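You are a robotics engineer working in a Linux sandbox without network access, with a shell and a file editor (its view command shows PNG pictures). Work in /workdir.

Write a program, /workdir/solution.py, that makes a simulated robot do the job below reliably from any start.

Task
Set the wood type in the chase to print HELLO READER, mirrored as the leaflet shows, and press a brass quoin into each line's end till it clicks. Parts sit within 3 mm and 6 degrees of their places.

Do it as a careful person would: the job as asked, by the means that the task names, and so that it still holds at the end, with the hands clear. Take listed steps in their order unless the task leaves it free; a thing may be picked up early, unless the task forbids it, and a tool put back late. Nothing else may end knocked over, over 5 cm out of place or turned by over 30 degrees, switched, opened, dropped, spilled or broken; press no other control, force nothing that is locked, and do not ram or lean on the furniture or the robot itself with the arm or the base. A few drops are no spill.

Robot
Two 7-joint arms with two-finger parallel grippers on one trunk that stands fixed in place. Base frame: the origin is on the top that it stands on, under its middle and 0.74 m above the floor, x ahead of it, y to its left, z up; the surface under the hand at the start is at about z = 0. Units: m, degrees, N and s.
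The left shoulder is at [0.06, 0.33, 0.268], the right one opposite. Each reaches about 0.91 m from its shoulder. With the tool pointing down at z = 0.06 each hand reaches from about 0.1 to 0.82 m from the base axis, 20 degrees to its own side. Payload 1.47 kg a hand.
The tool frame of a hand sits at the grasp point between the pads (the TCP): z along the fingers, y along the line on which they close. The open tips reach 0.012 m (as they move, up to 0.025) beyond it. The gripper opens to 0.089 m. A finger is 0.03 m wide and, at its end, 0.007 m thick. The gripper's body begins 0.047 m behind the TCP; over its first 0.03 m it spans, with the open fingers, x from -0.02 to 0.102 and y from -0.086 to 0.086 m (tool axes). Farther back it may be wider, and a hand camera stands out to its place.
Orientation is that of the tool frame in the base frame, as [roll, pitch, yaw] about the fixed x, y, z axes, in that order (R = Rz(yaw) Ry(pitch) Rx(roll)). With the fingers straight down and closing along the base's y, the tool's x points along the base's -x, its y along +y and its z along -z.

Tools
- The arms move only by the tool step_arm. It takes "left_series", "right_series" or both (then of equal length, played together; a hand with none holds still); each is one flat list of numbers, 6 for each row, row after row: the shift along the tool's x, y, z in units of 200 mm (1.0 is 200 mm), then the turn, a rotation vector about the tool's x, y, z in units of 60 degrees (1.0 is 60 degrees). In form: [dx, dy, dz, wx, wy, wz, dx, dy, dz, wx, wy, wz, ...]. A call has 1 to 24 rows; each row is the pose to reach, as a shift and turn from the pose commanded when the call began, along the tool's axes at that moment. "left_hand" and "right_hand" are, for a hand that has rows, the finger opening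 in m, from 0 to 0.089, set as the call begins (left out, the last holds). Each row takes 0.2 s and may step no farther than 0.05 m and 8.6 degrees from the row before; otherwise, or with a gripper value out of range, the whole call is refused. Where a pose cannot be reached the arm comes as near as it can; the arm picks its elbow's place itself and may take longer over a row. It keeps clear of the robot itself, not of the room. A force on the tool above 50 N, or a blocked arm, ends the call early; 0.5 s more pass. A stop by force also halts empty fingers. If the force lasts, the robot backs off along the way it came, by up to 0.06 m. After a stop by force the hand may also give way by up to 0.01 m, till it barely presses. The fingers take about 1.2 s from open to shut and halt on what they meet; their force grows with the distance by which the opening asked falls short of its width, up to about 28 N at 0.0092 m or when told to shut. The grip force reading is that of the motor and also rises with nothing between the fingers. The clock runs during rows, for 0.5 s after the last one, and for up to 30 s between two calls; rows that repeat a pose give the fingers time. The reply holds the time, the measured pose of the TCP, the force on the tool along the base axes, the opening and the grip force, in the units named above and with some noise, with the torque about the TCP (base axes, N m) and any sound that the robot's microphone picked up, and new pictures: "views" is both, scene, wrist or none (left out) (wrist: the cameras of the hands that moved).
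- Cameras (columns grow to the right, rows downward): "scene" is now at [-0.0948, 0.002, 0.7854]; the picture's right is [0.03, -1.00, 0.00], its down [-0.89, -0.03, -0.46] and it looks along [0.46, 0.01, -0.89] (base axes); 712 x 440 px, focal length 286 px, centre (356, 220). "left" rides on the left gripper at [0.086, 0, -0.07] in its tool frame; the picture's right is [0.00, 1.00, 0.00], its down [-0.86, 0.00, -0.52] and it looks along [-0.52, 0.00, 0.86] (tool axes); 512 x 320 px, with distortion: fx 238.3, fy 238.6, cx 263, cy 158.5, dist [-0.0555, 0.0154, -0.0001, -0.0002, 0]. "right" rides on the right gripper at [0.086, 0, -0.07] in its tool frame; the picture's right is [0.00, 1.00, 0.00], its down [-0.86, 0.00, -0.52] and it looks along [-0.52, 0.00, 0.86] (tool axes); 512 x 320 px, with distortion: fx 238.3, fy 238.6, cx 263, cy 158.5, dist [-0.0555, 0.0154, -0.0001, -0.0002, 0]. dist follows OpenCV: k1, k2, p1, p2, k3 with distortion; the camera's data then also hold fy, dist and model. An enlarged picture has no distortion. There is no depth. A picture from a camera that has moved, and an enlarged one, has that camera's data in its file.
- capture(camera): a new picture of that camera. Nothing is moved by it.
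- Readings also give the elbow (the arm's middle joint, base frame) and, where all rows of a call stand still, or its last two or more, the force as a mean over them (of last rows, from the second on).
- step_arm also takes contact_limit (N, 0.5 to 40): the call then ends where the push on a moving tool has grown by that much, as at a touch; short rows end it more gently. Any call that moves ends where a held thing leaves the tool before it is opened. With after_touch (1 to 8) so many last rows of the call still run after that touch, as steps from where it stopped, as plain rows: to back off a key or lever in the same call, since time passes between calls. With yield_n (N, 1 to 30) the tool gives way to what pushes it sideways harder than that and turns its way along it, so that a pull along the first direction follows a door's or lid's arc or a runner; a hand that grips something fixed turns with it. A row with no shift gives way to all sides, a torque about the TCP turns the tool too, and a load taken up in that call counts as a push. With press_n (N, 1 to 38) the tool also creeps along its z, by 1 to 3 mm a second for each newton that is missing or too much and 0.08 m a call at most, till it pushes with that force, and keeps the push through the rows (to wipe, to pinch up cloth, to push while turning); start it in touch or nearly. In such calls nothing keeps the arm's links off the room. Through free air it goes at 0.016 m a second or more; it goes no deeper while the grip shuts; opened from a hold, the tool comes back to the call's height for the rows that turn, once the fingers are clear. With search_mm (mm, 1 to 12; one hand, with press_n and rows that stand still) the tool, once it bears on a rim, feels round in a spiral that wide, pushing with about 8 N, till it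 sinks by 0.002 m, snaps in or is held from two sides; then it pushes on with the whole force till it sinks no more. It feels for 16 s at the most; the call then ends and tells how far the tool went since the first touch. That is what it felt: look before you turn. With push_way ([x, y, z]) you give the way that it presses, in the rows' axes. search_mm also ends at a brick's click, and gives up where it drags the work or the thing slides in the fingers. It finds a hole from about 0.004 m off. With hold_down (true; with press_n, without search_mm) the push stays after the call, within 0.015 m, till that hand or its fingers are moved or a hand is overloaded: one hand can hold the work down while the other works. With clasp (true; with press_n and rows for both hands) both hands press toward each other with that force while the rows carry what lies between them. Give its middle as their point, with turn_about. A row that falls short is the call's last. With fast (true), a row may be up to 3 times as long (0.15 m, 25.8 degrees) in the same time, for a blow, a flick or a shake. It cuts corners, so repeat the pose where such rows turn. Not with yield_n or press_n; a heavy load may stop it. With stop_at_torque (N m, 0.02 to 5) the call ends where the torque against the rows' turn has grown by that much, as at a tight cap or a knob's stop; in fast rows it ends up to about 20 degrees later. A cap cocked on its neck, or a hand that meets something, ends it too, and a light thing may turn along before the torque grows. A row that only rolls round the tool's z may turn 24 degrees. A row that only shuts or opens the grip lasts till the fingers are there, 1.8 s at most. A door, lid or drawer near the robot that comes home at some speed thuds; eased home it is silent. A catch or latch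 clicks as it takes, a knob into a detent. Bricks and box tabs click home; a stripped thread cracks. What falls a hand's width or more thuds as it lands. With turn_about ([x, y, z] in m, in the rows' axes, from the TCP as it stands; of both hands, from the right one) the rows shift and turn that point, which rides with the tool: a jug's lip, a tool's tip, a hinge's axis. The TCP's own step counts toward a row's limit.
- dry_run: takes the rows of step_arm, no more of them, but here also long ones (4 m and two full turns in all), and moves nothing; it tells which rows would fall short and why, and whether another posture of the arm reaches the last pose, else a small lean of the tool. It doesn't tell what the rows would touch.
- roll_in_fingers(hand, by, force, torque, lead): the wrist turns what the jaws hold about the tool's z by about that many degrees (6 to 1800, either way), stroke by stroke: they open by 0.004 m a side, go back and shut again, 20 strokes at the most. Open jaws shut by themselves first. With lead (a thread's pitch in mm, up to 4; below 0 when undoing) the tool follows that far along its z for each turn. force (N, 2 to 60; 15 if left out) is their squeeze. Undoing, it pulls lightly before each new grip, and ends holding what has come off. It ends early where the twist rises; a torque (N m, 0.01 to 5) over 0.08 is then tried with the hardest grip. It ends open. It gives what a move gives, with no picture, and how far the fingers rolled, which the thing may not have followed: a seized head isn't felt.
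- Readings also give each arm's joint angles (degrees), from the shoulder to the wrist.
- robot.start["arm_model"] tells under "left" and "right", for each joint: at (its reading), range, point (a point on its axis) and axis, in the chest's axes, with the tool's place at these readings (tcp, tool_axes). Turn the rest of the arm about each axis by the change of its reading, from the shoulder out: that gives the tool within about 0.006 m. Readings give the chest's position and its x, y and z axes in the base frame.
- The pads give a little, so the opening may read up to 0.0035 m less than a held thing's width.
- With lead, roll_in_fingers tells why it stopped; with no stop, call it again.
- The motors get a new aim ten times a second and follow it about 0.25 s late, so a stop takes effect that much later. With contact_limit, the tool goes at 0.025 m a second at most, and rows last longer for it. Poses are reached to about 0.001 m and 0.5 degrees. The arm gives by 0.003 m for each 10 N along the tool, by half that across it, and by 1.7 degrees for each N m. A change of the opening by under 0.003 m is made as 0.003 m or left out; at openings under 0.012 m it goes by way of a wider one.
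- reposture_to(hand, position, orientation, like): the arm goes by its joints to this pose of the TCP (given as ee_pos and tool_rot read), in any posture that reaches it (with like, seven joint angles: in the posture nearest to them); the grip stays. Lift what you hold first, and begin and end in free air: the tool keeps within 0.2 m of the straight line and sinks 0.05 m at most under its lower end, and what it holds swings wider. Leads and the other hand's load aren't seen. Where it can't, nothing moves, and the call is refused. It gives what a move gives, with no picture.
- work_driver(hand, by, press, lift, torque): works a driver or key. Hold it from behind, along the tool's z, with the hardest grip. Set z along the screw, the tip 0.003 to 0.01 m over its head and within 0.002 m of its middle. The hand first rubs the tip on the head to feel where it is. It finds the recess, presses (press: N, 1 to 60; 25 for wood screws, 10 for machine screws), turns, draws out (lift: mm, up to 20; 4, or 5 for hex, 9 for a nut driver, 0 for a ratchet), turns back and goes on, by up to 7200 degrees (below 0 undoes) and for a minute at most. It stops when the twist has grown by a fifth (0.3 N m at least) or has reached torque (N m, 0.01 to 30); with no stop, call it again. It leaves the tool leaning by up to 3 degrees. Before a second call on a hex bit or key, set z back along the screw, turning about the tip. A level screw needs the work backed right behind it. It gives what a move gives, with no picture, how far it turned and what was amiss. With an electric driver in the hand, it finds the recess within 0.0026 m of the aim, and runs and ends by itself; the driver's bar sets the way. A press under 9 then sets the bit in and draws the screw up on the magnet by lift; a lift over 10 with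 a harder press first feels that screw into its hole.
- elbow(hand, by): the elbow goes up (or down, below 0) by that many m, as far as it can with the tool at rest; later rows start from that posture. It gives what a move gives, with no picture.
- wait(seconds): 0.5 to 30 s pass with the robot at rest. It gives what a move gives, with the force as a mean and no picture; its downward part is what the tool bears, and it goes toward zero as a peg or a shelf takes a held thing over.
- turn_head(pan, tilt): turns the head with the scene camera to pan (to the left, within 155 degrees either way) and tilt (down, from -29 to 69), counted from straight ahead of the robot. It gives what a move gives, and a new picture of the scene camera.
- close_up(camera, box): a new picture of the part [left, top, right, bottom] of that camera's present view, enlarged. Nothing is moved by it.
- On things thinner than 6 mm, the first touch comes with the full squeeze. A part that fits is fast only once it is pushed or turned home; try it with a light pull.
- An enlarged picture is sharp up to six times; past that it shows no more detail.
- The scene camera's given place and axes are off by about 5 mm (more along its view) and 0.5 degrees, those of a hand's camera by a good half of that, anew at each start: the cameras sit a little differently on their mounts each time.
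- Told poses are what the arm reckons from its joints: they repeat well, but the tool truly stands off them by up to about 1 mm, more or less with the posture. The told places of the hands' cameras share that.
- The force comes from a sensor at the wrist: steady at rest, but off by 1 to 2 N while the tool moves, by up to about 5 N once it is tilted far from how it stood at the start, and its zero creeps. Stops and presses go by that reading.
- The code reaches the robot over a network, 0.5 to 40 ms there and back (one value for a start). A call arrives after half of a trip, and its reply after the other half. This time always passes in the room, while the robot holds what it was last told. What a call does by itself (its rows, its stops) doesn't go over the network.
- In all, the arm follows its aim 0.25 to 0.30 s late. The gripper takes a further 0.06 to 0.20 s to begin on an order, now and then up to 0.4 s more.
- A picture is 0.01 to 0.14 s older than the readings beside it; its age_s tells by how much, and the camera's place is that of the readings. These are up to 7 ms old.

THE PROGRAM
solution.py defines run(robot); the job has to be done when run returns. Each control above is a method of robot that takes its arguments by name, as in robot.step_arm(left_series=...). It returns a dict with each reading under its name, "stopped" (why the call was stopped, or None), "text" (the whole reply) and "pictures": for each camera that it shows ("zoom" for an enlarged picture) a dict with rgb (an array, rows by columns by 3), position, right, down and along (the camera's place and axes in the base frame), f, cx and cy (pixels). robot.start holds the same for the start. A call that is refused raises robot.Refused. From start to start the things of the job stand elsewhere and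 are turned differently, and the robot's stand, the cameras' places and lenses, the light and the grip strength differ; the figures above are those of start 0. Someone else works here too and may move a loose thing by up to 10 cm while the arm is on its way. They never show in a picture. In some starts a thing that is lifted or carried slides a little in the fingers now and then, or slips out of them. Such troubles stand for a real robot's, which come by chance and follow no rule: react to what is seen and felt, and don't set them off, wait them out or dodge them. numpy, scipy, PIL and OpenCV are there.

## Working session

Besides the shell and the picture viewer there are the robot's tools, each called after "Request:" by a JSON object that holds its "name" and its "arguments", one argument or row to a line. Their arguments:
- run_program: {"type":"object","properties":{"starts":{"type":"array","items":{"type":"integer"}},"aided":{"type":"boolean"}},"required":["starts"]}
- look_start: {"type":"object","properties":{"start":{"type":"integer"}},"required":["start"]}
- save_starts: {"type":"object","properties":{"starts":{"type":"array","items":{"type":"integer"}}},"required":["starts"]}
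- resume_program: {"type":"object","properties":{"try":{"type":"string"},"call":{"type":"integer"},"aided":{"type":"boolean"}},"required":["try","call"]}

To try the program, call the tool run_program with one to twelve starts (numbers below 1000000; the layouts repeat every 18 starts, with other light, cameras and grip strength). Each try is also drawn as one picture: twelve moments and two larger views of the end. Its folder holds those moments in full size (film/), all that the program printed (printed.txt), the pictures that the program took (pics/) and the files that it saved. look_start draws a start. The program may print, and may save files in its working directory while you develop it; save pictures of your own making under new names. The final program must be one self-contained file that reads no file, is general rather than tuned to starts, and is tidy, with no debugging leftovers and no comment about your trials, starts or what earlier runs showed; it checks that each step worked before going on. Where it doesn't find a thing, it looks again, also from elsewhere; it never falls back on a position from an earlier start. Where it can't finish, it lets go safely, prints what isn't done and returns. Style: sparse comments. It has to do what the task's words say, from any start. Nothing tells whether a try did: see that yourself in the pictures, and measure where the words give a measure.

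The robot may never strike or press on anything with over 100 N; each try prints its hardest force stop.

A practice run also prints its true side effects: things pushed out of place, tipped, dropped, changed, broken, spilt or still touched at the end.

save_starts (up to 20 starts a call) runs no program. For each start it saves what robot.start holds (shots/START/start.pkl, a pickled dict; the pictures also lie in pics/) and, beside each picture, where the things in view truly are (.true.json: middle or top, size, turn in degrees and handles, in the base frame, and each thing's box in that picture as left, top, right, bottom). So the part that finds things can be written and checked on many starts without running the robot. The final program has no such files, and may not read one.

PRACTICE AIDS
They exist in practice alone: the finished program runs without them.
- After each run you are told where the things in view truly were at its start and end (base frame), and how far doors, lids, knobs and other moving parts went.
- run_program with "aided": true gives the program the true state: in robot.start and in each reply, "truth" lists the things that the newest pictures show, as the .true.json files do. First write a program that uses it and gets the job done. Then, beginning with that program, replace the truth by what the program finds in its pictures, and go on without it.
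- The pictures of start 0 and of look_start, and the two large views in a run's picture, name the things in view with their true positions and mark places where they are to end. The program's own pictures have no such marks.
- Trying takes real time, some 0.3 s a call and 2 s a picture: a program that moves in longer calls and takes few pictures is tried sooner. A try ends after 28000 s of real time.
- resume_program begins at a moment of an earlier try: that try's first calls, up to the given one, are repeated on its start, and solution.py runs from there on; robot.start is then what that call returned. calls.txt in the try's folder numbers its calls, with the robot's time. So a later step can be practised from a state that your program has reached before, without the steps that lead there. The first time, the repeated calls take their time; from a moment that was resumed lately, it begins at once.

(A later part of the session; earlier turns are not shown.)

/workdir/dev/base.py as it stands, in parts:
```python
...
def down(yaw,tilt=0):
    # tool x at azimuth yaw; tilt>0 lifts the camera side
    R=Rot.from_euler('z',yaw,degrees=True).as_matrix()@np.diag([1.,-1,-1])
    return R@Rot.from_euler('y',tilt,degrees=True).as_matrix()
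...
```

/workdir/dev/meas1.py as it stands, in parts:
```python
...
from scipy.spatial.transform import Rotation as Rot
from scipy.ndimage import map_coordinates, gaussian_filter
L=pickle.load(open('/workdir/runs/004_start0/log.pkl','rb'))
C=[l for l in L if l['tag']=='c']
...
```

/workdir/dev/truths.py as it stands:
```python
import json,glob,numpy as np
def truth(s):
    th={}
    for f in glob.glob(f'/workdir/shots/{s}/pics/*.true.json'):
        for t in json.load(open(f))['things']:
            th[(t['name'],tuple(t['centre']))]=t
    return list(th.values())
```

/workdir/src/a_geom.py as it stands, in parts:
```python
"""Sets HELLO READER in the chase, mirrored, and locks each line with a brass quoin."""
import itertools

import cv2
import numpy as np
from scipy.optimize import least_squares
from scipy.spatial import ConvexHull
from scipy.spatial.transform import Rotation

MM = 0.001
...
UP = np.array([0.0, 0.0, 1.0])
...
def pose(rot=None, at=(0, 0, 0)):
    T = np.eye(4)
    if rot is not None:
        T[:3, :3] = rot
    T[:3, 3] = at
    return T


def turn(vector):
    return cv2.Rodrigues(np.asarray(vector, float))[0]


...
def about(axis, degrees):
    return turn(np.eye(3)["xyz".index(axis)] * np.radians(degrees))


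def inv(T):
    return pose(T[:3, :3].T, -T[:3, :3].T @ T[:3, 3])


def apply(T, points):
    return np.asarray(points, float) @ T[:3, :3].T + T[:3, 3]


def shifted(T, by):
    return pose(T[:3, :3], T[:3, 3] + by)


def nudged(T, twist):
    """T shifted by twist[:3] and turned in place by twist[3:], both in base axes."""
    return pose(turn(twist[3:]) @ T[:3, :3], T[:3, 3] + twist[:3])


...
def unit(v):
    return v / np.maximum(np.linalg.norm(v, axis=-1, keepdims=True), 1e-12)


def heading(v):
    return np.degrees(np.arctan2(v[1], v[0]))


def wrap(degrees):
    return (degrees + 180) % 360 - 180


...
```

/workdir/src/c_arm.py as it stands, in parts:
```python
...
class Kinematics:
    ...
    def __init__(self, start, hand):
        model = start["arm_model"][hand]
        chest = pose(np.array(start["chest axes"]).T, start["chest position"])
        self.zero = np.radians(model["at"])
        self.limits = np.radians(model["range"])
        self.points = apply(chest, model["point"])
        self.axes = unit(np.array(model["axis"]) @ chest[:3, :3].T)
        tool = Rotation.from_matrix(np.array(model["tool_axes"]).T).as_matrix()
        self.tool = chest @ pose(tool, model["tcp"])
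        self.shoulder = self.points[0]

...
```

View /tmp/m.png

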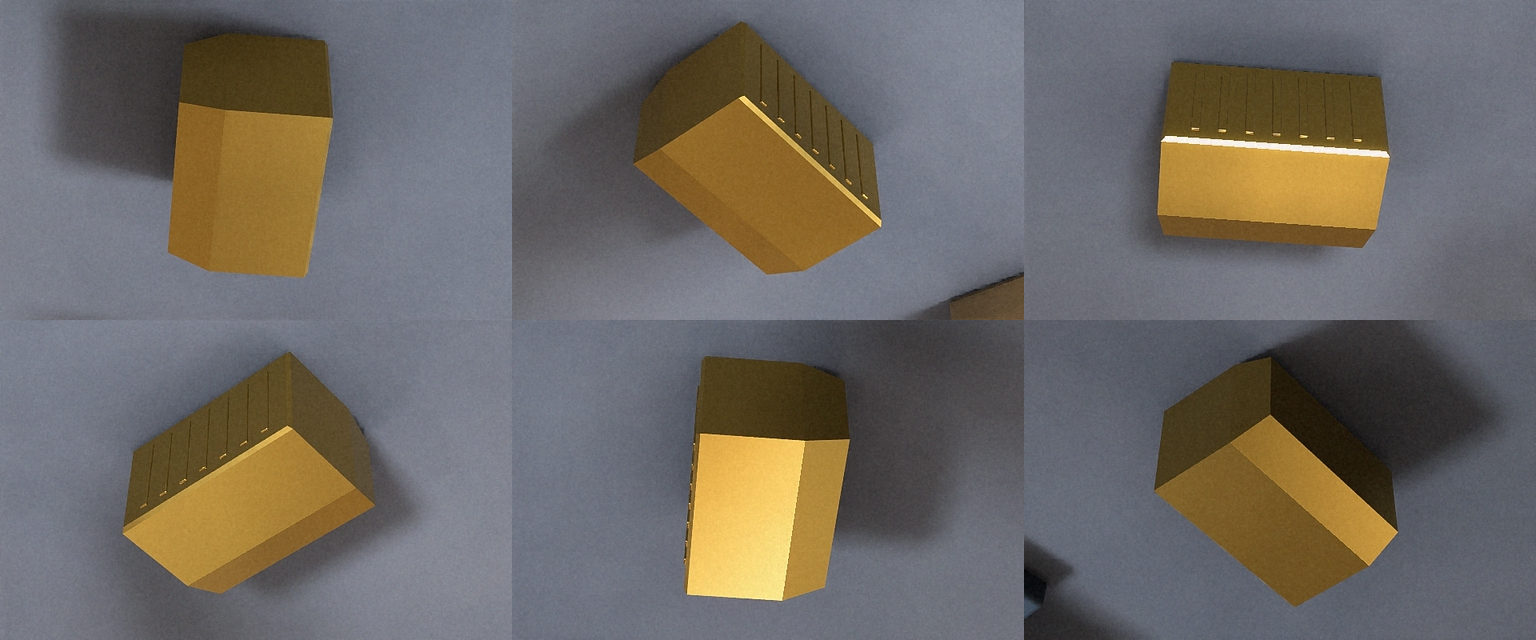

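```bash
cd /workdir && python3 - <<'E'
import pickle,numpy as np,cv2
out=[]
for s in (20,21,25,30):
    L=pickle.load(open(f'runs/009_start{s}/log.pkl','rb')); row=[]
    for k in (1,3):
        im=cv2.GaussianBlur(L[k]['pic']['rgb'].astype(np.float32),(0,0),0.8)
        w=(im[...,0]-im[...,2])/(im[...,0]+im[...,2]+24); m=np.median(w); print(s,k,m)
        w=w-m
        v=np.zeros(im.shape,np.uint8); g=im.mean(2)*0.5
        v[:]=g[...,None]
        for t,c in ((0.1,(0,0,255)),(0.18,(0,255,255)),(0.26,(0,255,0)),(0.34,(255,255,0)),(0.42,(255,0,0)),(0.5,(255,0,255))): v[w>t]=c
        row.append(cv2.resize(v,(640,400),interpolation=cv2.INTER_AREA))
    out.append(np.hstack(row))
cv2.imwrite('/tmp/m.png',np.vstack(out)[...,::-1])
E
```

```text
20 1 0.016251031
20 3 -0.025468428
21 1 -0.051582657
21 3 -0.037625156
25 1 -0.03085962
25 3 -0.012299933
30 1 -0.02586833
30 3 -0.028701808
```

View /tmp/m.png

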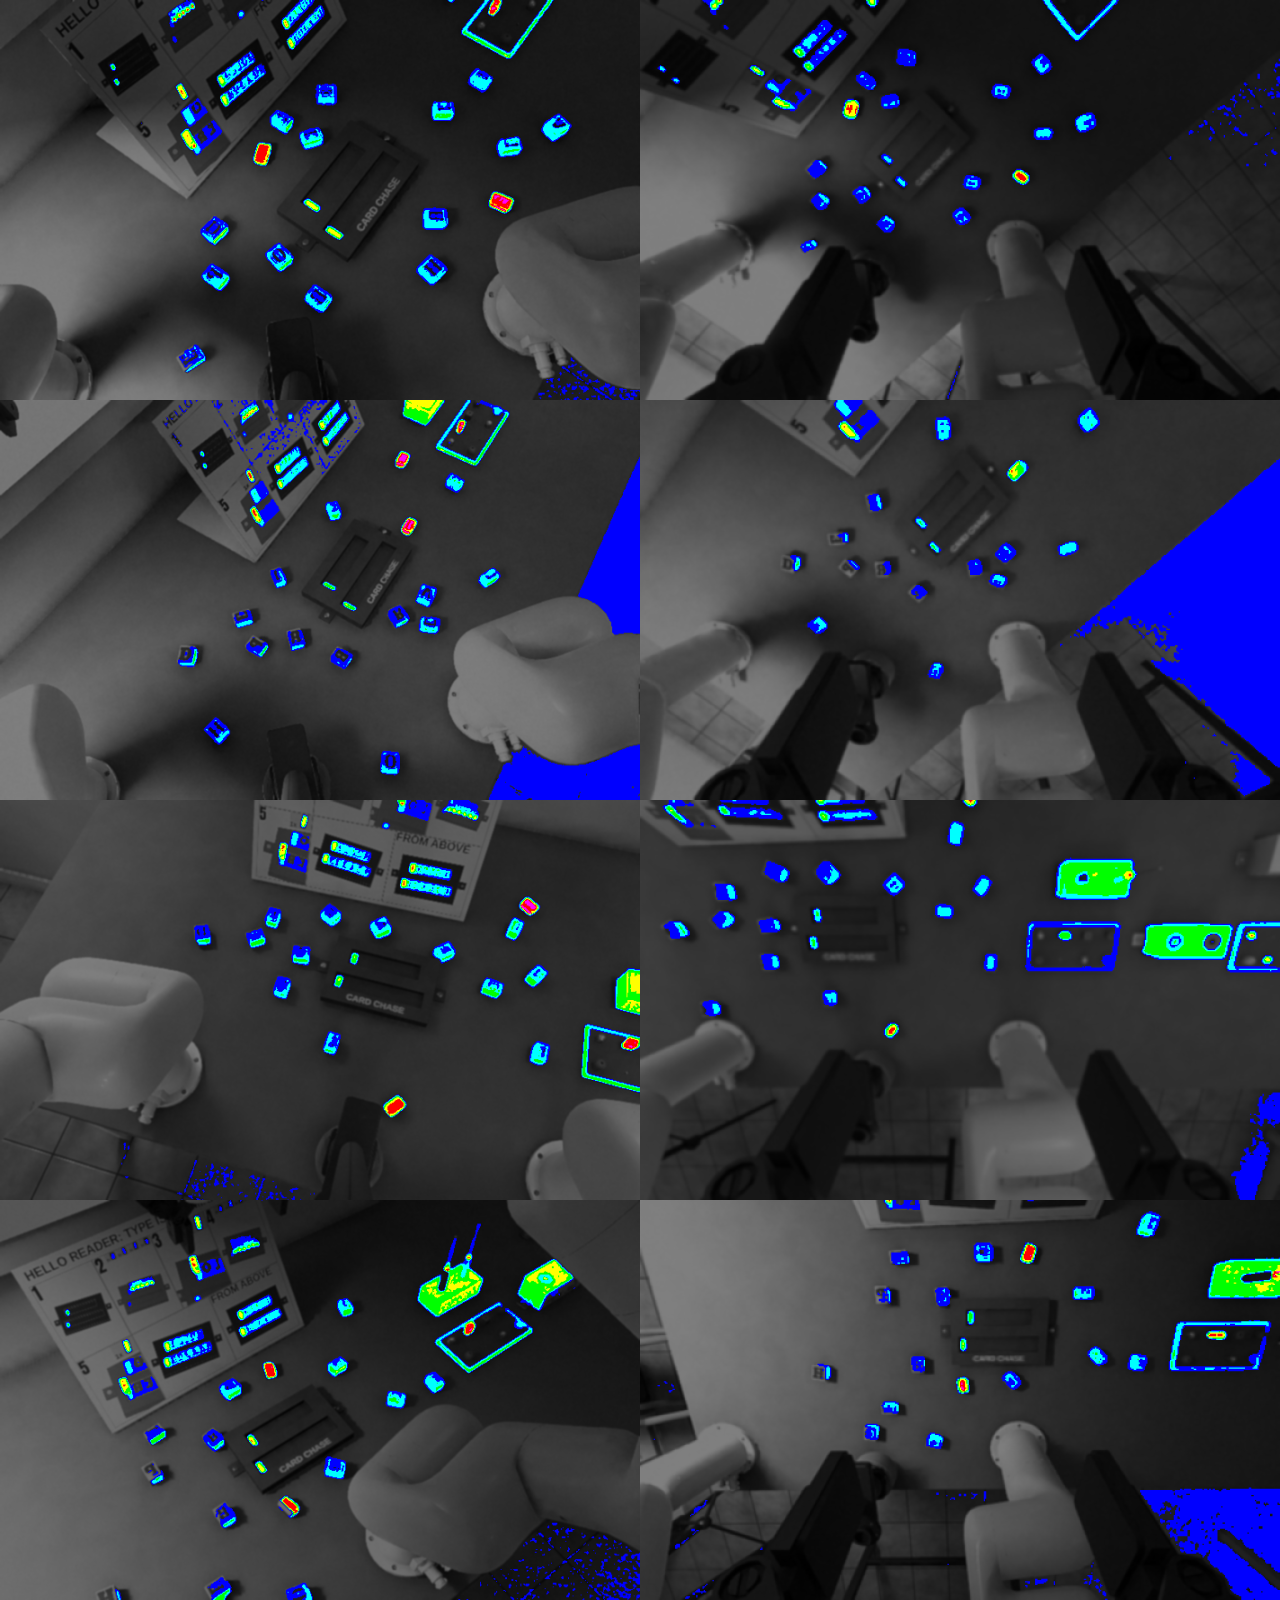

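```bash
cd /workdir && cat > src/b_vision.py <<'E'

# ---------------------------------------------------------------- the things

LINES = ("HELLO", "READER")
QUOIN = "quoin"
LENGTH = 30 * MM
RELIEF = 1.5 * MM
WIDTH = {kind: width * MM for kind, width in dict(
    H=26.1, E=21.1, L=19.5, O=24.45, R=23.6, A=27.2, D=25.3, F=20.3, B=22.8, P=22.2, quoin=16).items()}

# The mirrored letters as seen from above, in 0.1 mm; "|" begins a counter.
GLYPHS = {
    "H": """-110 119 -5 119 -5 70 -19 68 -19 27 19 27 19 68 5 70 5 119 110 119 110 70 97 68 97 -68 110 -70
            110 -119 5 -119 5 -70 19 -68 19 -19 -19 -19 -19 -68 -5 -70 -5 -119 -110 -119 -110 -70 -97 -68
            -97 68 -110 70""",
    "E": """-85 119 85 119 85 70 73 68 73 -68 85 -70 85 -119 -85 -119 -85 -19 -28 -19 -28 -68 3 -68 3 -15
            -19 -15 -19 21 3 21 3 68 -28 68 -28 27 -85 27""",
    "L": """-28 119 77 119 77 70 65 68 65 -68 77 -70 77 -119 -77 -119 -77 -42 -28 -42 -28 -68 -6 -68 -6 68
            -28 70""",
    "O": """0 119 58 104 90 68 102 12 102 -12 90 -68 58 -104 0 -119 -58 -104 -90 -68 -102 -12 -102 12 -90 68
            -58 104 | 0 68 13 63 20 45 20 -45 13 -63 0 -68 -13 -63 -20 -45 -20 45 -13 63""",
    "R": """97 119 97 70 84 68 84 -68 97 -70 97 -119 -3 -119 -3 -70 13 -68 13 -20 -8 -21 -16 -34 -16 -119
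            -97 -119 -97 -70 -86 -68 -83 -30 -75 -18 -62 -7 -75 7 -84 26 -86 64 -78 91 -62 108 -30 119
            | 13 69 13 20 -8 20 -15 29 -15 58 -7 68""",
    "A": """-54 119 54 119 103 -69 116 -70 116 -119 15 -119 15 -70 30 -68 26 -45 -9 -45 -15 -68 0 -70 0 -119
            -116 -119 -116 -70 -103 -69 | 7 49 19 -11 -5 -11""",
    "D": """106 119 106 70 93 68 93 -68 106 -70 106 -119 -20 -119 -62 -104 -79 -88 -95 -60 -104 -20 -104 20
            -95 62 -80 88 -62 104 -20 119 | 16 68 16 -68 -4 -68 -15 -62 -20 -48 -20 48 -15 62 -4 68""",
    "F": """-81 119 81 119 81 70 68 68 68 -68 81 -70 81 -119 -44 -119 -44 -70 -8 -68 -8 -17 -48 -17 -48 18
            -8 18 -8 68 -33 68 -33 40 -81 40""",
    "B": """93 119 93 70 80 68 80 -68 93 -70 93 -119 -30 -119 -62 -108 -83 -91 -92 -68 -92 -40 -85 -21 -72 -9
            -48 1 -67 13 -83 33 -88 55 -84 86 -65 109 -35 119 | 10 68 10 20 -8 21 -17 35 -17 53 -8 67
            | 10 -17 10 -68 -8 -67 -20 -50 -20 -32 -7 -17""",
    "P": """90 119 90 70 77 68 77 -68 90 -70 90 -119 -19 -119 -19 -70 5 -68 5 -22 -38 -21 -72 -6 -82 6 -89 27
            -89 66 -81 91 -65 109 -30 119 | 5 68 5 18 -7 21 -15 36 -14 56 -6 67""",
}

# The chase's frame lies on the table: x to the right along the lines, y away from its label.
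RIM, BED = 18 * MM, 8 * MM
CHASE = np.array([[-95, -60], [95, 60]]) * MM
SLOTS = np.array([[[-64.25, 10.5], [64.25, 41.5]], [[-79.85, -41.5], [79.85, -10.5]]]) * MM
PLATES = np.array([[[-61.7, 13], [-49.5, 39]], [[-77.3, -39], [-65.1, -13]]]) * MM
LABEL = np.array([[-57, -58], [57, -46]]) * MM

# The leaflet's frame lies under the middle of its foot, with the same axes.
SHEET = np.array([[-210, 0, 0], [210, 0, 0], [210, 135, 265], [-210, 135, 265]]) * MM
LEAFLET_DEPTH = 193 * MM


def rectangle(span, z):
    (x0, y0), (x1, y1) = span
    return np.array([[x0, y0, z], [x1, y0, z], [x1, y1, z], [x0, y1, z]])


def sides(ring):
    return list(zip(ring, np.roll(ring, -1, 0)))


class Outline:
    """Points along a thing's edges, each with its edge's direction and the normals of its two faces."""

    def __init__(self, edges, spacing):
        rows = []
        for a, b, *normals in edges:
            count = max(1, round(np.linalg.norm(b - a) / spacing))
            rows += [[a + (b - a) * (i + 0.5) / count, unit(b - a), *(normals or (UP, UP))] for i in range(count)]
        rows = np.array(rows)
        self.points, self.tangents, self.normals = rows[:, 0], rows[:, 1], rows[:, 2:]

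    def facing(self, eye):
        return (np.einsum("nki,ni->nk", self.normals, unit(eye - self.points)) > 0.08).any(1)


class Shape:
    """A letter block or a quoin: a prism along y, with its origin in the middle and z toward its face."""

    def __init__(self, kind):
        x = WIDTH[kind] / 2 / MM
        right = [(6, -10), (x, -4), (x, 9.7)] if kind == QUOIN else [(x, -11.5), (x, 10)]
        profile = np.array(right + [(-x, z) for x, z in right[::-1]]) * MM
        near, far = (np.insert(profile, 1, y, axis=1) for y in (-LENGTH / 2, LENGTH / 2))
        along = np.array([0.0, 1.0, 0.0])
        faces = [unit(np.cross(b - a, along)) * -1 for a, b in sides(near)]
        edges = [(near[i], far[i], faces[i - 1], faces[i]) for i in range(len(near))]
        for ring, normal in ((near, -along), (far, along)):
            edges += [(a, b, face, normal) for (a, b), face in zip(sides(ring), faces)]
        self.corners = np.vstack([near, far])
        self.outline = Outline(edges, 1.5 * MM)
        self.half = np.array([x * MM, LENGTH / 2, -profile[0, 1]])

    def resting(self, rot, xy, level=0.0):
        return pose(rot, [*xy[:2], level - (self.corners @ rot[2]).min()])


SHAPES = {kind: Shape(kind) for kind in WIDTH}
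FACE = pose(at=[0, 0, 11.5 * MM - RELIEF / 2])
CHASE_OUTLINE = Outline(sum((sides(rectangle(span, RIM)) for span in (CHASE, *SLOTS)), [])
                        + sum((sides(rectangle(span, BED + 0.5 * MM)) for span in PLATES), []), 4 * MM)
SHEET_OUTLINE = Outline(sides(SHEET), 15 * MM)


class Part:
    def __init__(self, kind, T, score):
        self.kind, self.T, self.score = kind, T, score
        self.shape = SHAPES[kind]

    @property
    def at(self):
        return self.T[:3, 3]

    @property
    def upright(self):
        return self.T[2, 2] > 0.97


# ---------------------------------------------------------------- pictures

def blurred(image, sigma):
    return cv2.GaussianBlur(image, (0, 0), sigma) if sigma > 0.3 else image


def disc(radius):
    return cv2.getStructuringElement(cv2.MORPH_ELLIPSE, (2 * max(1, round(radius)) + 1,) * 2)


def sample(image, pixels):
    return map_coordinates(image, pixels.T[::-1], output=float, order=1, mode="nearest")


class View:
    """A picture; mount is how the camera truly sits against its told place, tint its colour cast."""

    def __init__(self, picture, mount, tint=None):
        axes = np.array([picture[name] for name in ("right", "down", "along")]).T
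        self.told = pose(Rotation.from_matrix(axes).as_matrix(), picture["position"])
        self.camera = self.told @ mount
        self.f, self.centre = picture["f"], np.array([picture["cx"], picture["cy"]]) - 0.5
        self.rgb = picture["rgb"].astype(np.float32)
        self.size = np.array(self.rgb.shape[1::-1])
        red, _, blue = cv2.split(blurred(self.rgb, 0.8))
        warmth = (red - blue) / (red + blue + 24)
        self.tint = float(np.median(warmth)) if tint is None else tint
        self.warmth = warmth - self.tint
        self.wood = self.rgb[..., 0] * (1 - self.tint) - 0.5 * self.rgb[..., 2] * (1 + self.tint)

    @property
    def eye(self):
        return self.camera[:3, 3]

    def project(self, points, camera=None):
        local = apply(inv(self.camera if camera is None else camera), points)
        return local[..., :2] / np.maximum(local[..., 2:], 0.01) * self.f + self.centre

    def cast(self, pixels, z):
        """Where the pixels' rays meet the height z."""
        flat = (np.asarray(pixels, float) - self.centre) / self.f
        rays = np.insert(flat, 2, 1, axis=-1) @ self.camera[:3, :3].T
        return self.eye + rays * (z - self.eye[2]) / np.minimum(rays[..., 2:], -0.2)

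    def inside(self, pixels, border=0):
        return ((pixels >= border) & (pixels <= self.size - 1 - border)).all(-1)

    def grain(self, point):
        """Metres to a pixel at that point."""
        return max(apply(inv(self.camera), point)[2], 0.05) / self.f

    def plan(self, image, frame, half, pitch):
        """The image seen square to the frame's xy plane; pixel (0, 0) lies at -half."""
        lens = np.array([[self.f, 0, self.centre[0]], [0, self.f, self.centre[1]], [0, 0, 1]])
        plane = (inv(self.camera) @ frame)[:3, [0, 1, 3]] @ [[pitch, 0, -half], [0, pitch, -half], [0, 0, 1]]
        return cv2.warpPerspective(blurred(image, 0.5 * pitch / self.grain(frame[:3, 3])), lens @ plane,
                                   (round(2 * half / pitch) + 1,) * 2, flags=cv2.WARP_INVERSE_MAP | cv2.INTER_LINEAR)

    def cover(self, solids, grow=0.0):
        """A mask of the pixels on any of these convex point sets."""
        mask = np.zeros(self.rgb.shape[:2], np.uint8)
        for points in solids:
            if (apply(inv(self.camera), points)[:, 2] > 0.02).any():
                hull = cv2.convexHull(np.clip(self.project(points), -9999, 9999).round().astype(np.int32))
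                cv2.fillConvexPoly(mask, hull, 1)
                cv2.polylines(mask, [hull], True, 1, 1 + min(round(2 * grow / self.grain(points.mean(0))), 80))
        return mask > 0


def moved(T, spread, x):
    """T moved in its own axes; x counts in units of spread, whose zeros stay fixed."""
    twist = np.array(spread, float)
    twist[twist > 0] *= x
    return T @ pose(turn(twist[3:]), twist[:3])


def freedom(shift, degrees):
    return np.r_[np.multiply(shift, MM), np.radians(degrees)]


def flat_freedom(T, lift=0):
    """Lets a thing slide and turn on its support, whichever of its faces is down."""
    vertical = np.abs(T[2, :3]) > 0.7
    return freedom(np.where(vertical, lift, 10), vertical * 20)


# ---------------------------------------------------------------- finding edges

def edge_steps(view, outline, T, reach, hidden):
    """The strongest colour step within reach (m) of each visible point of the outline."""
    points = apply(T, outline.points)
    pixels = view.project(points)
    reach = max(reach / view.grain(T[:3, 3]), 2.0)
    seen = outline.facing(apply(inv(T), view.eye)) & view.inside(pixels, 3)
    if hidden is not None:
        seen &= sample(hidden.view(np.uint8), pixels) == 0
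    index = np.flatnonzero(seen)
    if len(index) < 6:
        return index[:0], np.zeros((0, 2)), np.zeros((0, 2)), np.zeros(0)
    pixels = pixels[index]
    tangents = unit(view.project(points[index] + outline.tangents[index] @ T[:3, :3].T * MM) - pixels)
    normals = tangents[:, ::-1] * [-1, 1]
    offsets = np.linspace(-reach - 1, reach + 1, int(4 * reach) + 5)
    image = blurred(np.sqrt(view.rgb + 8), max(0.7, reach / 12))
    profile = 0
    for aside in (-2, -1, 0, 1, 2):
        grid = (pixels + aside * tangents)[:, None] + offsets[:, None] * normals[:, None]
        profile = profile + cv2.remap(image, grid.astype(np.float32), None, cv2.INTER_LINEAR,
                                      borderMode=cv2.BORDER_REPLICATE) / 5
    slope = np.linalg.norm(np.gradient(profile, offsets, axis=1), axis=2)
    peaks = (slope[:, 1:-1] >= slope[:, :-2]) & (slope[:, 1:-1] > slope[:, 2:])
    best = 1 + (slope[:, 1:-1] * peaks * np.exp(-(offsets[1:-1] / reach) ** 2)).argmax(1)
    before, top, after = (slope[np.arange(len(best)), best + k] for k in (-1, 0, 1))
    shift = np.clip(0.5 * (before - after) / np.minimum(before - 2 * top + after, -1e-6), -1, 1)
    found = pixels + (offsets[best] + shift * (offsets[1] - offsets[0]))[:, None] * normals
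    return index, found, normals, np.clip((top * peaks.any(1) - 0.05) / 0.1, 0, 1)


def fit_outline(views, outline, T, spread, reaches, mount_spread=np.zeros(6), hidden=None):
    """Fits the pose, and the views' common mount if that is free. Also gives the share of edges found."""
    count = np.count_nonzero(spread)
    x = np.zeros(count + np.count_nonzero(mount_spread))
    start, mount = T, inv(views[0].told) @ views[0].camera

    def misses(x):
        T, change = moved(start, spread, x[:count]), moved(mount, mount_spread, x[count:])
        return np.concatenate([((view.project(apply(T, outline.points[index]), view.told @ change) - found)
                                * normals).sum(1) for view, (index, found, normals, _) in zip(views, steps)])

    for reach in reaches:
        steps = [edge_steps(view, outline, T, reach * MM, hidden) for view in views]
        trust = np.concatenate([step[3] for step in steps])
        if trust.sum() < 6:
            return T, 0.0
        slack = max(0.2 * reach * MM / views[0].grain(T[:3, 3]), 0.6)
        for _ in range(4):
            miss = misses(x)
            weight = trust / (1 + (miss / slack) ** 2) / slack ** 2
            J = np.array([(misses(x + d) - miss) / 1e-3 for d in np.eye(len(x)) * 1e-3])
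            x = x - np.linalg.solve(J * weight @ J.T + np.eye(len(x)), J * weight @ miss + x)
        T = moved(start, spread, x[:count])
        for view in views:
            view.camera = view.told @ moved(mount, mount_spread, x[count:])
    return T, float(np.mean(trust * np.exp(-(misses(x) / (1.5 * slack)) ** 2)))


def find_chase(view):
    """The chase's pose and how well its edges fit there."""
    pitch, half = 3 * MM, 0.6
    frame = pose(at=[0.35, 0, RIM])

    def contrast(light, warmth):
        layers = np.dstack([light, 4 * warmth]).astype(np.float32)
        return np.clip(layers - blurred(layers, 5), -0.4, 0.4)

    drawing = np.zeros((81, 81, 2), np.float32)
    for span, value in ((CHASE, (-0.5, -0.08)), *((slot, (-0.6, -0.08)) for slot in SLOTS),
                        *((plate, (0.1, 0.3)) for plate in PLATES), (LABEL, (0.2, 0))):
        cv2.fillConvexPoly(drawing, ((rectangle(span, 0)[:, :2] / pitch + 40) * 16).astype(np.int32), value, shift=4)
    drawing = contrast(*cv2.split(blurred(drawing, 0.8)))
    light = np.log(view.rgb.mean(2) + 10)
    seen = view.plan(np.ones_like(light), frame, half, pitch) > 0.99
    plan = contrast(view.plan(light, frame, half, pitch), view.plan(view.warmth, frame, half, pitch))
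    plan *= cv2.erode(seen.view(np.uint8), disc(8))[..., None]
    guesses = []
    for angle in range(0, 360, 5):
        turned = cv2.warpAffine(drawing, cv2.getRotationMatrix2D((40, 40), -angle, 1), (81, 81))
        _, score, _, corner = cv2.minMaxLoc(cv2.matchTemplate(plan, turned, cv2.TM_CCORR))
        guesses.append((score, angle, frame[:2, 3] + (np.array(corner) + 40) * pitch - half))
    fits = []
    for score, angle, xy in sorted(guesses, key=lambda guess: -guess[0])[:3]:
        T, share = fit_outline([view], CHASE_OUTLINE, pose(about("z", angle), [*xy, 0]),
                               freedom((10, 10, 0), (0, 0, 5)), (8, 5, 3))
        fits.append((T, share * score / np.sum(drawing ** 2)))
    return max(fits, key=lambda fit: fit[1])


def find_leaflet(views, chase):
    """The leaflet stands somewhere behind the chase, paler than what is round it."""
    grid = np.stack(np.meshgrid(np.arange(-0.3, 0.3, 0.007), np.arange(0.08, 0.36, 0.005), [0.0]), -1).reshape(-1, 3)
    inward = unit(np.cross(unit(np.cross(SHEET[1] - SHEET[0], SHEET[3] - SHEET[0])), SHEET_OUTLINE.tangents))
    lights = [blurred(np.log(view.rgb.mean(2) + 10), 0.8) for view in views]
    best = (-np.inf, None)
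    for angle in np.arange(-15, 15.1, 1.5):
        turned, score = pose(about("z", angle)), 0
        for view, light in zip(views, lights):
            values = []
            for depth in (5 * MM, -5 * MM):
                points = apply(turned, SHEET_OUTLINE.points[::2] + depth * inward[::2]) + grid[:, None]
                pixels = view.project(apply(chase, points)).astype(np.float32)
                values.append(cv2.remap(light, pixels, None, cv2.INTER_LINEAR, borderValue=np.nan))
            score = score + np.nansum(np.tanh((values[0] - values[1]) / 0.15), axis=1)
        best = max(best, (score.max(), chase @ shifted(turned, grid[score.argmax()])), key=lambda pair: pair[0])
    return best[1], best[0]


def find_clutter(view, known):
    """Footprints (centre, size, angle) and heights of the boxes and trays on the table."""
    pitch, half = 3 * MM, 0.75
    frame = pose(at=[0.35, 0, 0.01])
    warmth = view.plan(view.warmth * ~view.cover(known, 8 * MM), frame, half, pitch)
    closed = cv2.morphologyEx((warmth > 0.22).view(np.uint8), cv2.MORPH_CLOSE, disc(3))
    bulky = cv2.morphologyEx(closed, cv2.MORPH_OPEN, disc(7))
    thin = cv2.morphologyEx(warmth, cv2.MORPH_TOPHAT, disc(6)) > 0.1
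    boxes = []
    for mask, height in ((bulky, 0.19), (thin.view(np.uint8), 0.028)):
        for contour in cv2.findContours(mask, cv2.RETR_EXTERNAL, cv2.CHAIN_APPROX_SIMPLE)[0]:
            centre, size, angle = cv2.minAreaRect(contour)
            if 0.06 < max(size) * pitch < 0.35 and min(size) * pitch > 0.04:
                at = frame[:2, 3] + np.array(centre) * pitch - half
                boxes.append((pose(about("z", angle), [*at, 0]), np.array([*np.array(size) * pitch / 2, height])))
    return boxes


# ---------------------------------------------------------------- finding parts

@functools.cache
def face_picture(letter, blur):
    """Wood (1) and ink (0) at 0.2 mm to a pixel, with the block's middle at pixel 120; blur is in mm."""
    picture = np.ones((241, 241), np.float32)
    for value, ring in zip((0, 1, 1), GLYPHS[letter].split("|")):
        cv2.fillPoly(picture, [np.array(ring.split(), np.int32).reshape(-1, 2) + 240], value, shift=1)
    return blurred(picture, blur / 0.2)


def on_face(letter, xy):
    return (np.abs(xy) <= SHAPES[letter].half[:2] - 0.7 * MM).all(-1)


def normalised(values):
    return unit(values - values.mean())


@functools.cache
def stencils():
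    """Every letter at every 15 degrees, on a patch of 21 by 21 pixels of 2 mm."""
    grid = (np.indices((21, 21))[::-1].reshape(2, -1).T - 10) * 2 * MM
    names = list(itertools.product(GLYPHS, range(0, 360, 15)))
    masks, patterns = np.zeros((2, len(grid), len(names)), np.float32)
    for i, (letter, angle) in enumerate(names):
        xy = grid @ about("z", angle)[:2, :2]
        mask = on_face(letter, xy)
        masks[mask, i] = 1
        patterns[mask, i] = normalised(sample(face_picture(letter, 1.3), xy[mask] / (0.2 * MM) + 120))
    return names, masks, patterns


def fit_face(view, letter, T, spread, blurs=(1.0, 0.4)):
    """Fits a block's pose to the look of its face; the score is their correlation."""
    grain = view.grain(T[:3, 3])
    start, x = T, np.zeros(np.count_nonzero(spread))
    for blur in blurs:
        ticks = np.arange(-15, 15.01, max(blur, 0.6)) * MM
        xy = np.stack(np.meshgrid(ticks, ticks), -1).reshape(-1, 2)
        xy = xy[on_face(letter, xy)]
        points = apply(FACE, np.insert(xy, 2, 0, axis=1))
        sight = unit(apply(inv(T @ FACE), view.eye))
        smear = sight[:2] / max(sight[2], 0.4) * RELIEF / 2
        picture = face_picture(letter, round(float(np.hypot(blur, 0.7 * grain / MM)), 1))
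        wanted = normalised(np.minimum(*(sample(picture, (xy + s) / (0.2 * MM) + 120) for s in (smear, -smear))))
        low = np.clip(view.project(T[:3, 3]) - 0.05 / grain, 0, view.size - 2).astype(int)
        high = low + int(0.1 / grain) + 2
        image = blurred(view.wood[low[1]:high[1], low[0]:high[0]], blur * MM / grain)

        def misses(x):
            return 30 * (normalised(sample(image, view.project(apply(moved(start, spread, x), points)) - low)) - wanted)

        for _ in range(10):
            miss = misses(x)
            J = np.array([(misses(x + d) - miss) / 0.01 for d in np.eye(len(x)) * 0.01])
            step = np.linalg.solve(J @ J.T + np.eye(len(x)), J @ miss + x)
            x = x - step
            if np.abs(step).max() < 0.003:
                break
        T = moved(start, spread, x)
    return Part(letter, T, 1 - np.sum(misses(x) ** 2) / 1800)


def read_letters(view, frame, half, hidden=None, letters=GLYPHS, lift=0):
    """The blocks whose faces lie in or near the frame's xy plane."""
    pitch = 2 * MM
    names, masks, patterns = stencils()
    shown = np.ones_like(view.wood) if hidden is None else (~hidden).astype(np.float32)
    plan, warmth, shown = (view.plan(image, frame, half + 10 * pitch, pitch) for image in (view.wood, view.warmth, shown))
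    mean, square = cv2.blur(plan, (13, 13)), cv2.blur(plan ** 2, (13, 13))
    likely = ((cv2.dilate(warmth, disc(9)) > 0.06) & (square > 1.04 * mean ** 2)
              & (cv2.erode(shown, disc(6)) > 0.9))[10:-10, 10:-10]
    cells = np.argwhere(likely)
    windows = np.lib.stride_tricks.sliding_window_view(plan, (21, 21))
    scores = np.zeros((len(cells), len(names)), np.float32)
    for first in range(0, len(cells), 4000):
        patches = windows[tuple(cells[first:first + 4000].T)].reshape(-1, 441)
        spread = patches ** 2 @ masks - (patches @ masks) ** 2 / masks.sum(0)
        scores[first:first + 4000] = patches @ patterns / np.sqrt(np.maximum(spread, 1))
    scores *= [letter in letters for letter, _ in names]
    best, parts = scores.max(1, initial=0), []
    while best.max(initial=0) > 0.55:
        distance = np.linalg.norm(cells - cells[best.argmax()], axis=1) * pitch
        near = np.flatnonzero(distance < 5 * MM)
        ranking, tried, fits = scores[near].max(0), [], []
        for i in np.argsort(-ranking)[:14]:
            letter, angle = names[i]
            if ranking[i] < ranking.max() - 0.17 or any(letter == a and abs(wrap(angle - b)) < 40 for a, b in tried):
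                continue
            tried.append(names[i])
            xy = cells[near[scores[near, i].argmax()]][::-1] * pitch - half
            T = frame @ pose(about("z", angle), [*xy, 0]) @ inv(FACE)
            fits.append(fit_face(view, letter, T, freedom((5, 5, lift), (0, 0, 15))))
        part = max(fits, key=lambda fit: fit.score)
        if part.score > 0.75:
            parts.append(part)
        best[distance < (16 * MM if part.score > 0.75 else 6 * MM)] = 0
    return parts


def fit_solid(view, kind, hull, rests, level=0.0):
    """Fits a shape, lying in one of the given ways, to a patch's hull and then to the edges."""
    shape = SHAPES[kind]
    directions = np.array([about("z", angle)[:2, 0] for angle in range(0, 360, 15)])
    extent = (hull @ directions.T).max(0)
    middle = 2 * extent @ directions / len(directions)
    guesses = []
    for rest in rests:
        tries = []
        for angle in range(0, 180, 6):
            T = shape.resting(about("z", angle) @ rest, [0, 0], level)
            T[:3, 3] = view.cast(middle, T[2, 3])
            miss = extent - (view.project(apply(T, shape.corners)) @ directions.T).max(0)
            tries.append((np.std(miss - directions @ (2 * miss @ directions / len(directions))), T))
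        miss, T = min(tries, key=lambda pair: pair[0])
        guesses += [(miss, T), (miss, nudged(T, np.r_[0, 0, 0, UP * np.pi]))]
    fits = [Part(kind, *fit_outline([view], shape.outline, T, flat_freedom(T), (3, 2, 1.2, 0.8)))
            for _, T in guesses]
    return max(fits, key=lambda fit: fit.score)


def read_quoins(view, hidden):
    """Brass patches of a quoin's size, each with the pose that fits it best."""
    brass = cv2.morphologyEx(((view.warmth > 0.2) & ~hidden).view(np.uint8), cv2.MORPH_OPEN, disc(1))
    count, labels, stats, centres = cv2.connectedComponentsWithStats(brass)
    parts = []
    for i in range(1, count):
        grain = view.grain(view.cast(centres[i], 0.01))
        if not 150 < stats[i, cv2.CC_STAT_AREA] * (grain / MM) ** 2 < 1600:
            continue
        patch = labels == i
        red, green, blue = np.median(view.rgb[patch], axis=0)
        if np.percentile(view.warmth[patch], 80) < 0.33 or green - blue < 0.4 * (red - blue):
            continue
        hull = cv2.convexHull(np.argwhere(patch)[:, ::-1].astype(np.int32))[:, 0]
        if view.inside(hull, 2).all():
            parts.append(fit_solid(view, QUOIN, hull, [about("y", 90), np.eye(3), about("x", 90), about("y", 180)]))
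    return [part for part in parts if part.score > 0.4]
E
python3 - <<'E'
import re
s=open('/workdir/src/a_geom.py').read()
s=s.replace("import itertools\n","import functools\nimport itertools\n").replace("from scipy.optimize import least_squares\nfrom scipy.spatial import ConvexHull\n","from scipy.ndimage import map_coordinates\n")
open('/workdir/src/a_geom.py','w').write(s)
E
cat > dev/lib.py <<'E'
import glob,pickle,time,sys,json
for f in sorted(glob.glob('/workdir/src/[a-y]_*.py')): exec(compile(open(f).read(),f,'exec'))
sys.path.insert(0,'/workdir/dev')
from truths import truth
np.set_printoptions(precision=2,suppress=True,linewidth=200)
I4=np.eye(4)
def mount_of(d): return pose(turn(np.array(d[3:])/1000),np.array(d[:3])/1000)
M0=dict(right=mount_of([-0.43,-1.8,-3.05,-4.5,3.6,-6.1]),left=mount_of([2.39,1.72,2.5,-2.6,-7.0,2.66]))
def draw(im,view,outline,T,col=(255,0,0)):
    k=outline.facing(apply(inv(T),view.eye))
    for p in view.project(apply(T,outline.points[k])):
        if view.inside(p): im[int(round(p[1])),int(round(p[0]))]=col
def label(im,view,P,txt,col=(0,255,0)):
    p=view.project(P); cv2.putText(im,txt,(int(p[0])+8,int(p[1])-8),0,0.4,col,1,cv2.LINE_AA)
def tile(ims,cols,out='/tmp/m.png',scale=1):
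    h=max(i.shape[0] for i in ims); w=max(i.shape[1] for i in ims)
    M=np.zeros((h*((len(ims)+cols-1)//cols),w*cols,3),np.uint8)
    for k,i in enumerate(ims): M[k//cols*h:k//cols*h+i.shape[0],k%cols*w:k%cols*w+i.shape[1]]=i
    if scale!=1: M=cv2.resize(M,None,fx=scale,fy=scale,interpolation=cv2.INTER_AREA)
    cv2.imwrite(out,M[...,::-1])
def load_pic(path):
    j=json.load(open(path.replace('.png','.json'))); j['rgb']=cv2.imread(path)[...,::-1].copy(); return j
E
cat runs/009_start20/pics/012_zoom.json; cat > dev/v1.py <<'E'
from lib import *
ims=[]
for s in range(18):
    st=pickle.load(open(f'/workdir/shots/{s}/start.pkl','rb')); v=View(st['pictures']['scene'],I4)
    t=time.time(); T,q=find_chase(v); t1=time.time(); Lf,ql=find_leaflet([v],T); t2=time.time()
    tr=[x for x in truth(s) if 'leaflet' in x['name']]
    print(s,T[:2,3]*1000,'%.1f q %.2f'%(heading(T[:3,0]),q),'leaf',apply(Lf,[0,LEAFLET_DEPTH/2,0])[:2]*1000,'%.1f %.1f'%(heading(Lf[:3,0]),ql),[(x['centre'][:2],x['yaw']) for x in tr],'%.1f %.1f'%(t1-t,t2-t1))
    im=st['pictures']['scene']['rgb'].copy(); draw(im,v,CHASE_OUTLINE,T); cv2.polylines(im,[v.project(apply(Lf,SHEET)).round().astype(np.int32)],True,(0,255,0)); ims.append(im[0:330,160:560])
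tile(ims,5,scale=0.85)
E
cd dev && python3 v1.py
```

```text
{"position": [-0.0999, -0.0096, 0.7817], "right": [-0.1584, -0.9874, 0.0], "down": [-0.9026, 0.1448, -0.4054], "along": [0.4003, -0.0642, -0.9141], "f": 348.7, "cx": 356.0, "cy": 220.0, "age_s": 0.018}0 [ 543.84 -127.99] -92.1 q 0.25 leaf [722.94 -52.06] -96.6 22.4 [] 1.1 1.1
1 [607.16 -89.12] -91.2 q 0.21 leaf [786.72  53.09] -91.2 19.8 [([0.632, 0.025], -90.0)] 1.0 1.1
2 [ 276.02 -104.42] -45.1 q 0.43 leaf [310.27 265.6 ] -36.1 23.7 [([0.519, 0.047], -45.0)] 1.0 0.8
3 [ 362.75 -179.13] -44.5 q 0.46 leaf [640.38 -71.28] -46.0 28.1 [([0.632, -0.082], -45.0)] 1.0 1.0
4 [580.     6.61] -90.4 q 0.26 leaf [756.96  97.41] -93.4 18.4 [([0.612, 0.102], -90.0)] 1.1 1.1
5 [566.17  -3.86] -89.7 q 0.29 leaf [747.24  80.07] -89.7 19.9 [([0.593, 0.112], -91.0)] 1.0 1.0
6 [593.1   18.09] -90.7 q 0.27 leaf [775.94 161.45] -95.2 18.5 [([0.628, 0.115], -91.0)] 0.8 1.0
7 [530.98   6.55] -86.1 q 0.23 leaf [702.41 154.33] -92.1 19.2 [([0.571, 0.11], -88.0)] 1.2 1.1
8 [317.42  71.38] -90.6 q 0.50 leaf [608.11  -5.17] -92.1 41.8 [] 1.1 1.0
9 [ 572.78 -143.4 ] -93.9 q 0.25 leaf [762.4  -24.43] -98.4 19.4 [([0.615, -0.043], -95.0)] 1.2 1.2
10 [313.29  18.4 ] -90.5 q 0.47 leaf [599.42 -11.11] -93.5 30.2 [([0.597, -0.002], -94.0)] 1.2 1.1
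11 [ 280.51 -122.11] -45.0 q 0.46 leaf [574.67  38.34] -46.5 28.4 [([0.565, 0.041], -44.0)] 1.1 1.0
12 [ 309.87 -265.01] -90.3 q 0.41 leaf [ 601.58 -223.16] -88.8 36.1 [] 1.1 1.0
13 [311.38 117.36] -89.9 q 0.50 leaf [622.97  21.28] -88.4 35.0 [([0.622, 0.021], -89.0)] 1.0 1.2
14 [577.31 -74.21] -94.1 q 0.22 leaf [772.2   39.22] -97.1 20.3 [([0.611, 0.026], -95.0)] 1.2 1.2
15 [ 351.24 -189.95] -45.6 q 0.48 leaf [618.48 -46.74] -41.1 24.6 [([0.626, -0.043], -41.0)] 1.2 1.3
16 [ 354.82 -179.64] -45.5 q 0.44 leaf [559.71  12.31] -53.0 31.1 [([0.539, 0.003], -51.0)] 1.1 1.2
17 [578.97 -14.43] -89.0 q 0.28 leaf [758.42 104.16] -90.5 19.5 [] 1.3 1.2
```

View /tmp/m.png

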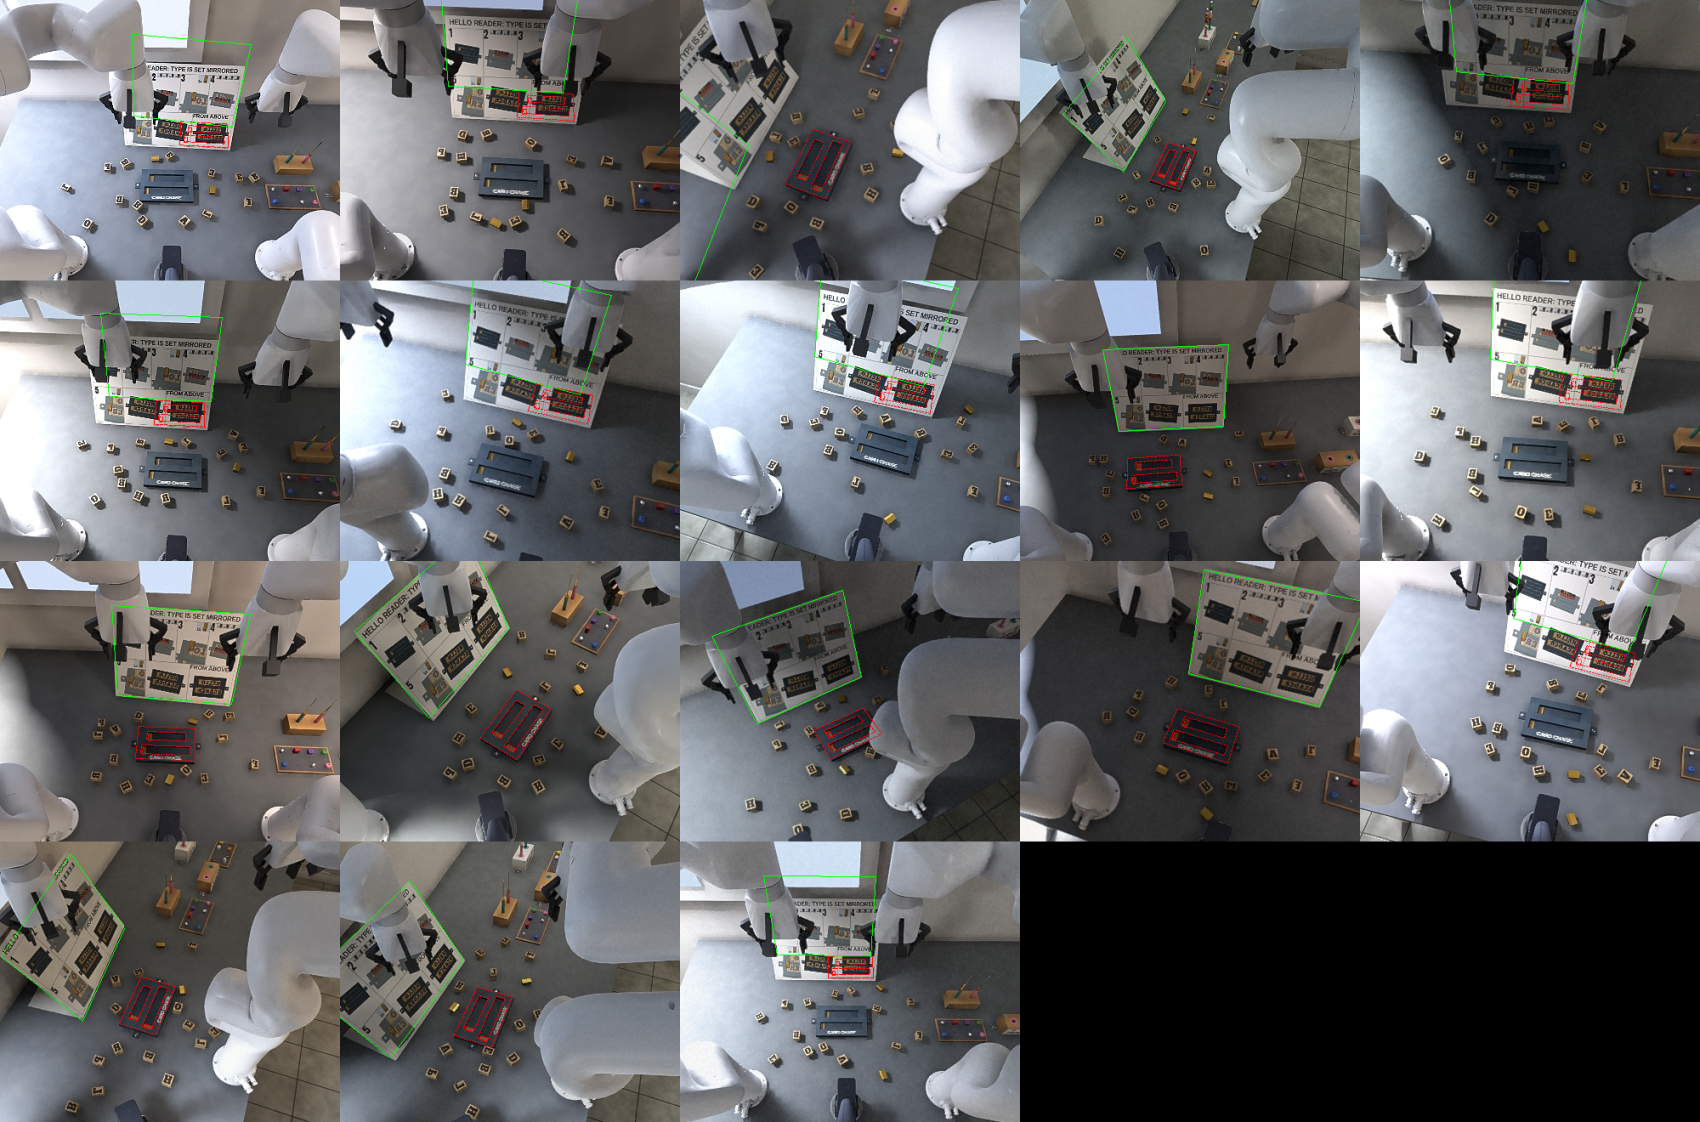

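```bash
cd /workdir/dev && cat > v2.py <<'E'
from lib import *
p=load_pic('/workdir/runs/003_start0/pics/010_zoom.png'); v=View(p,I4)
T=pose(about('z',-92),[0.588,-0.02,0])@pose(at=[0,-LEAFLET_DEPTH/2,0])
L=pickle.load(open('/workdir/runs/008_start0/log.pkl','rb')); v=View(L[3]['pic'],I4)
T,q=fit_outline([v],SHEET_OUTLINE,T,freedom((20,20,0),(0,0,5)),(20,10,5,3)); print(q,apply(T,[0,LEAFLET_DEPTH/2,0]))
fr=T@pose(about('x',63))@pose(at=[0,0.1485,0])
im=v.plan(v.rgb,fr,0.22,0.0005)[::-1].astype(np.uint8).copy()
for k in range(0,881,40):
    cv2.line(im,(k,100),(k,110),(255,0,0)); cv2.putText(im,str(k//2-220),(k-10,95),0,0.35,(255,0,0))
    cv2.line(im,(0,k),(10,k),(255,0,0)); cv2.putText(im,str(round(220-k/2+148.5)),(10,k),0,0.35,(255,0,0))
tile([im[80:780]],1)
E
python3 v2.py
```

```text
0.39485806068025403 [ 0.59 -0.03  0.  ]
```

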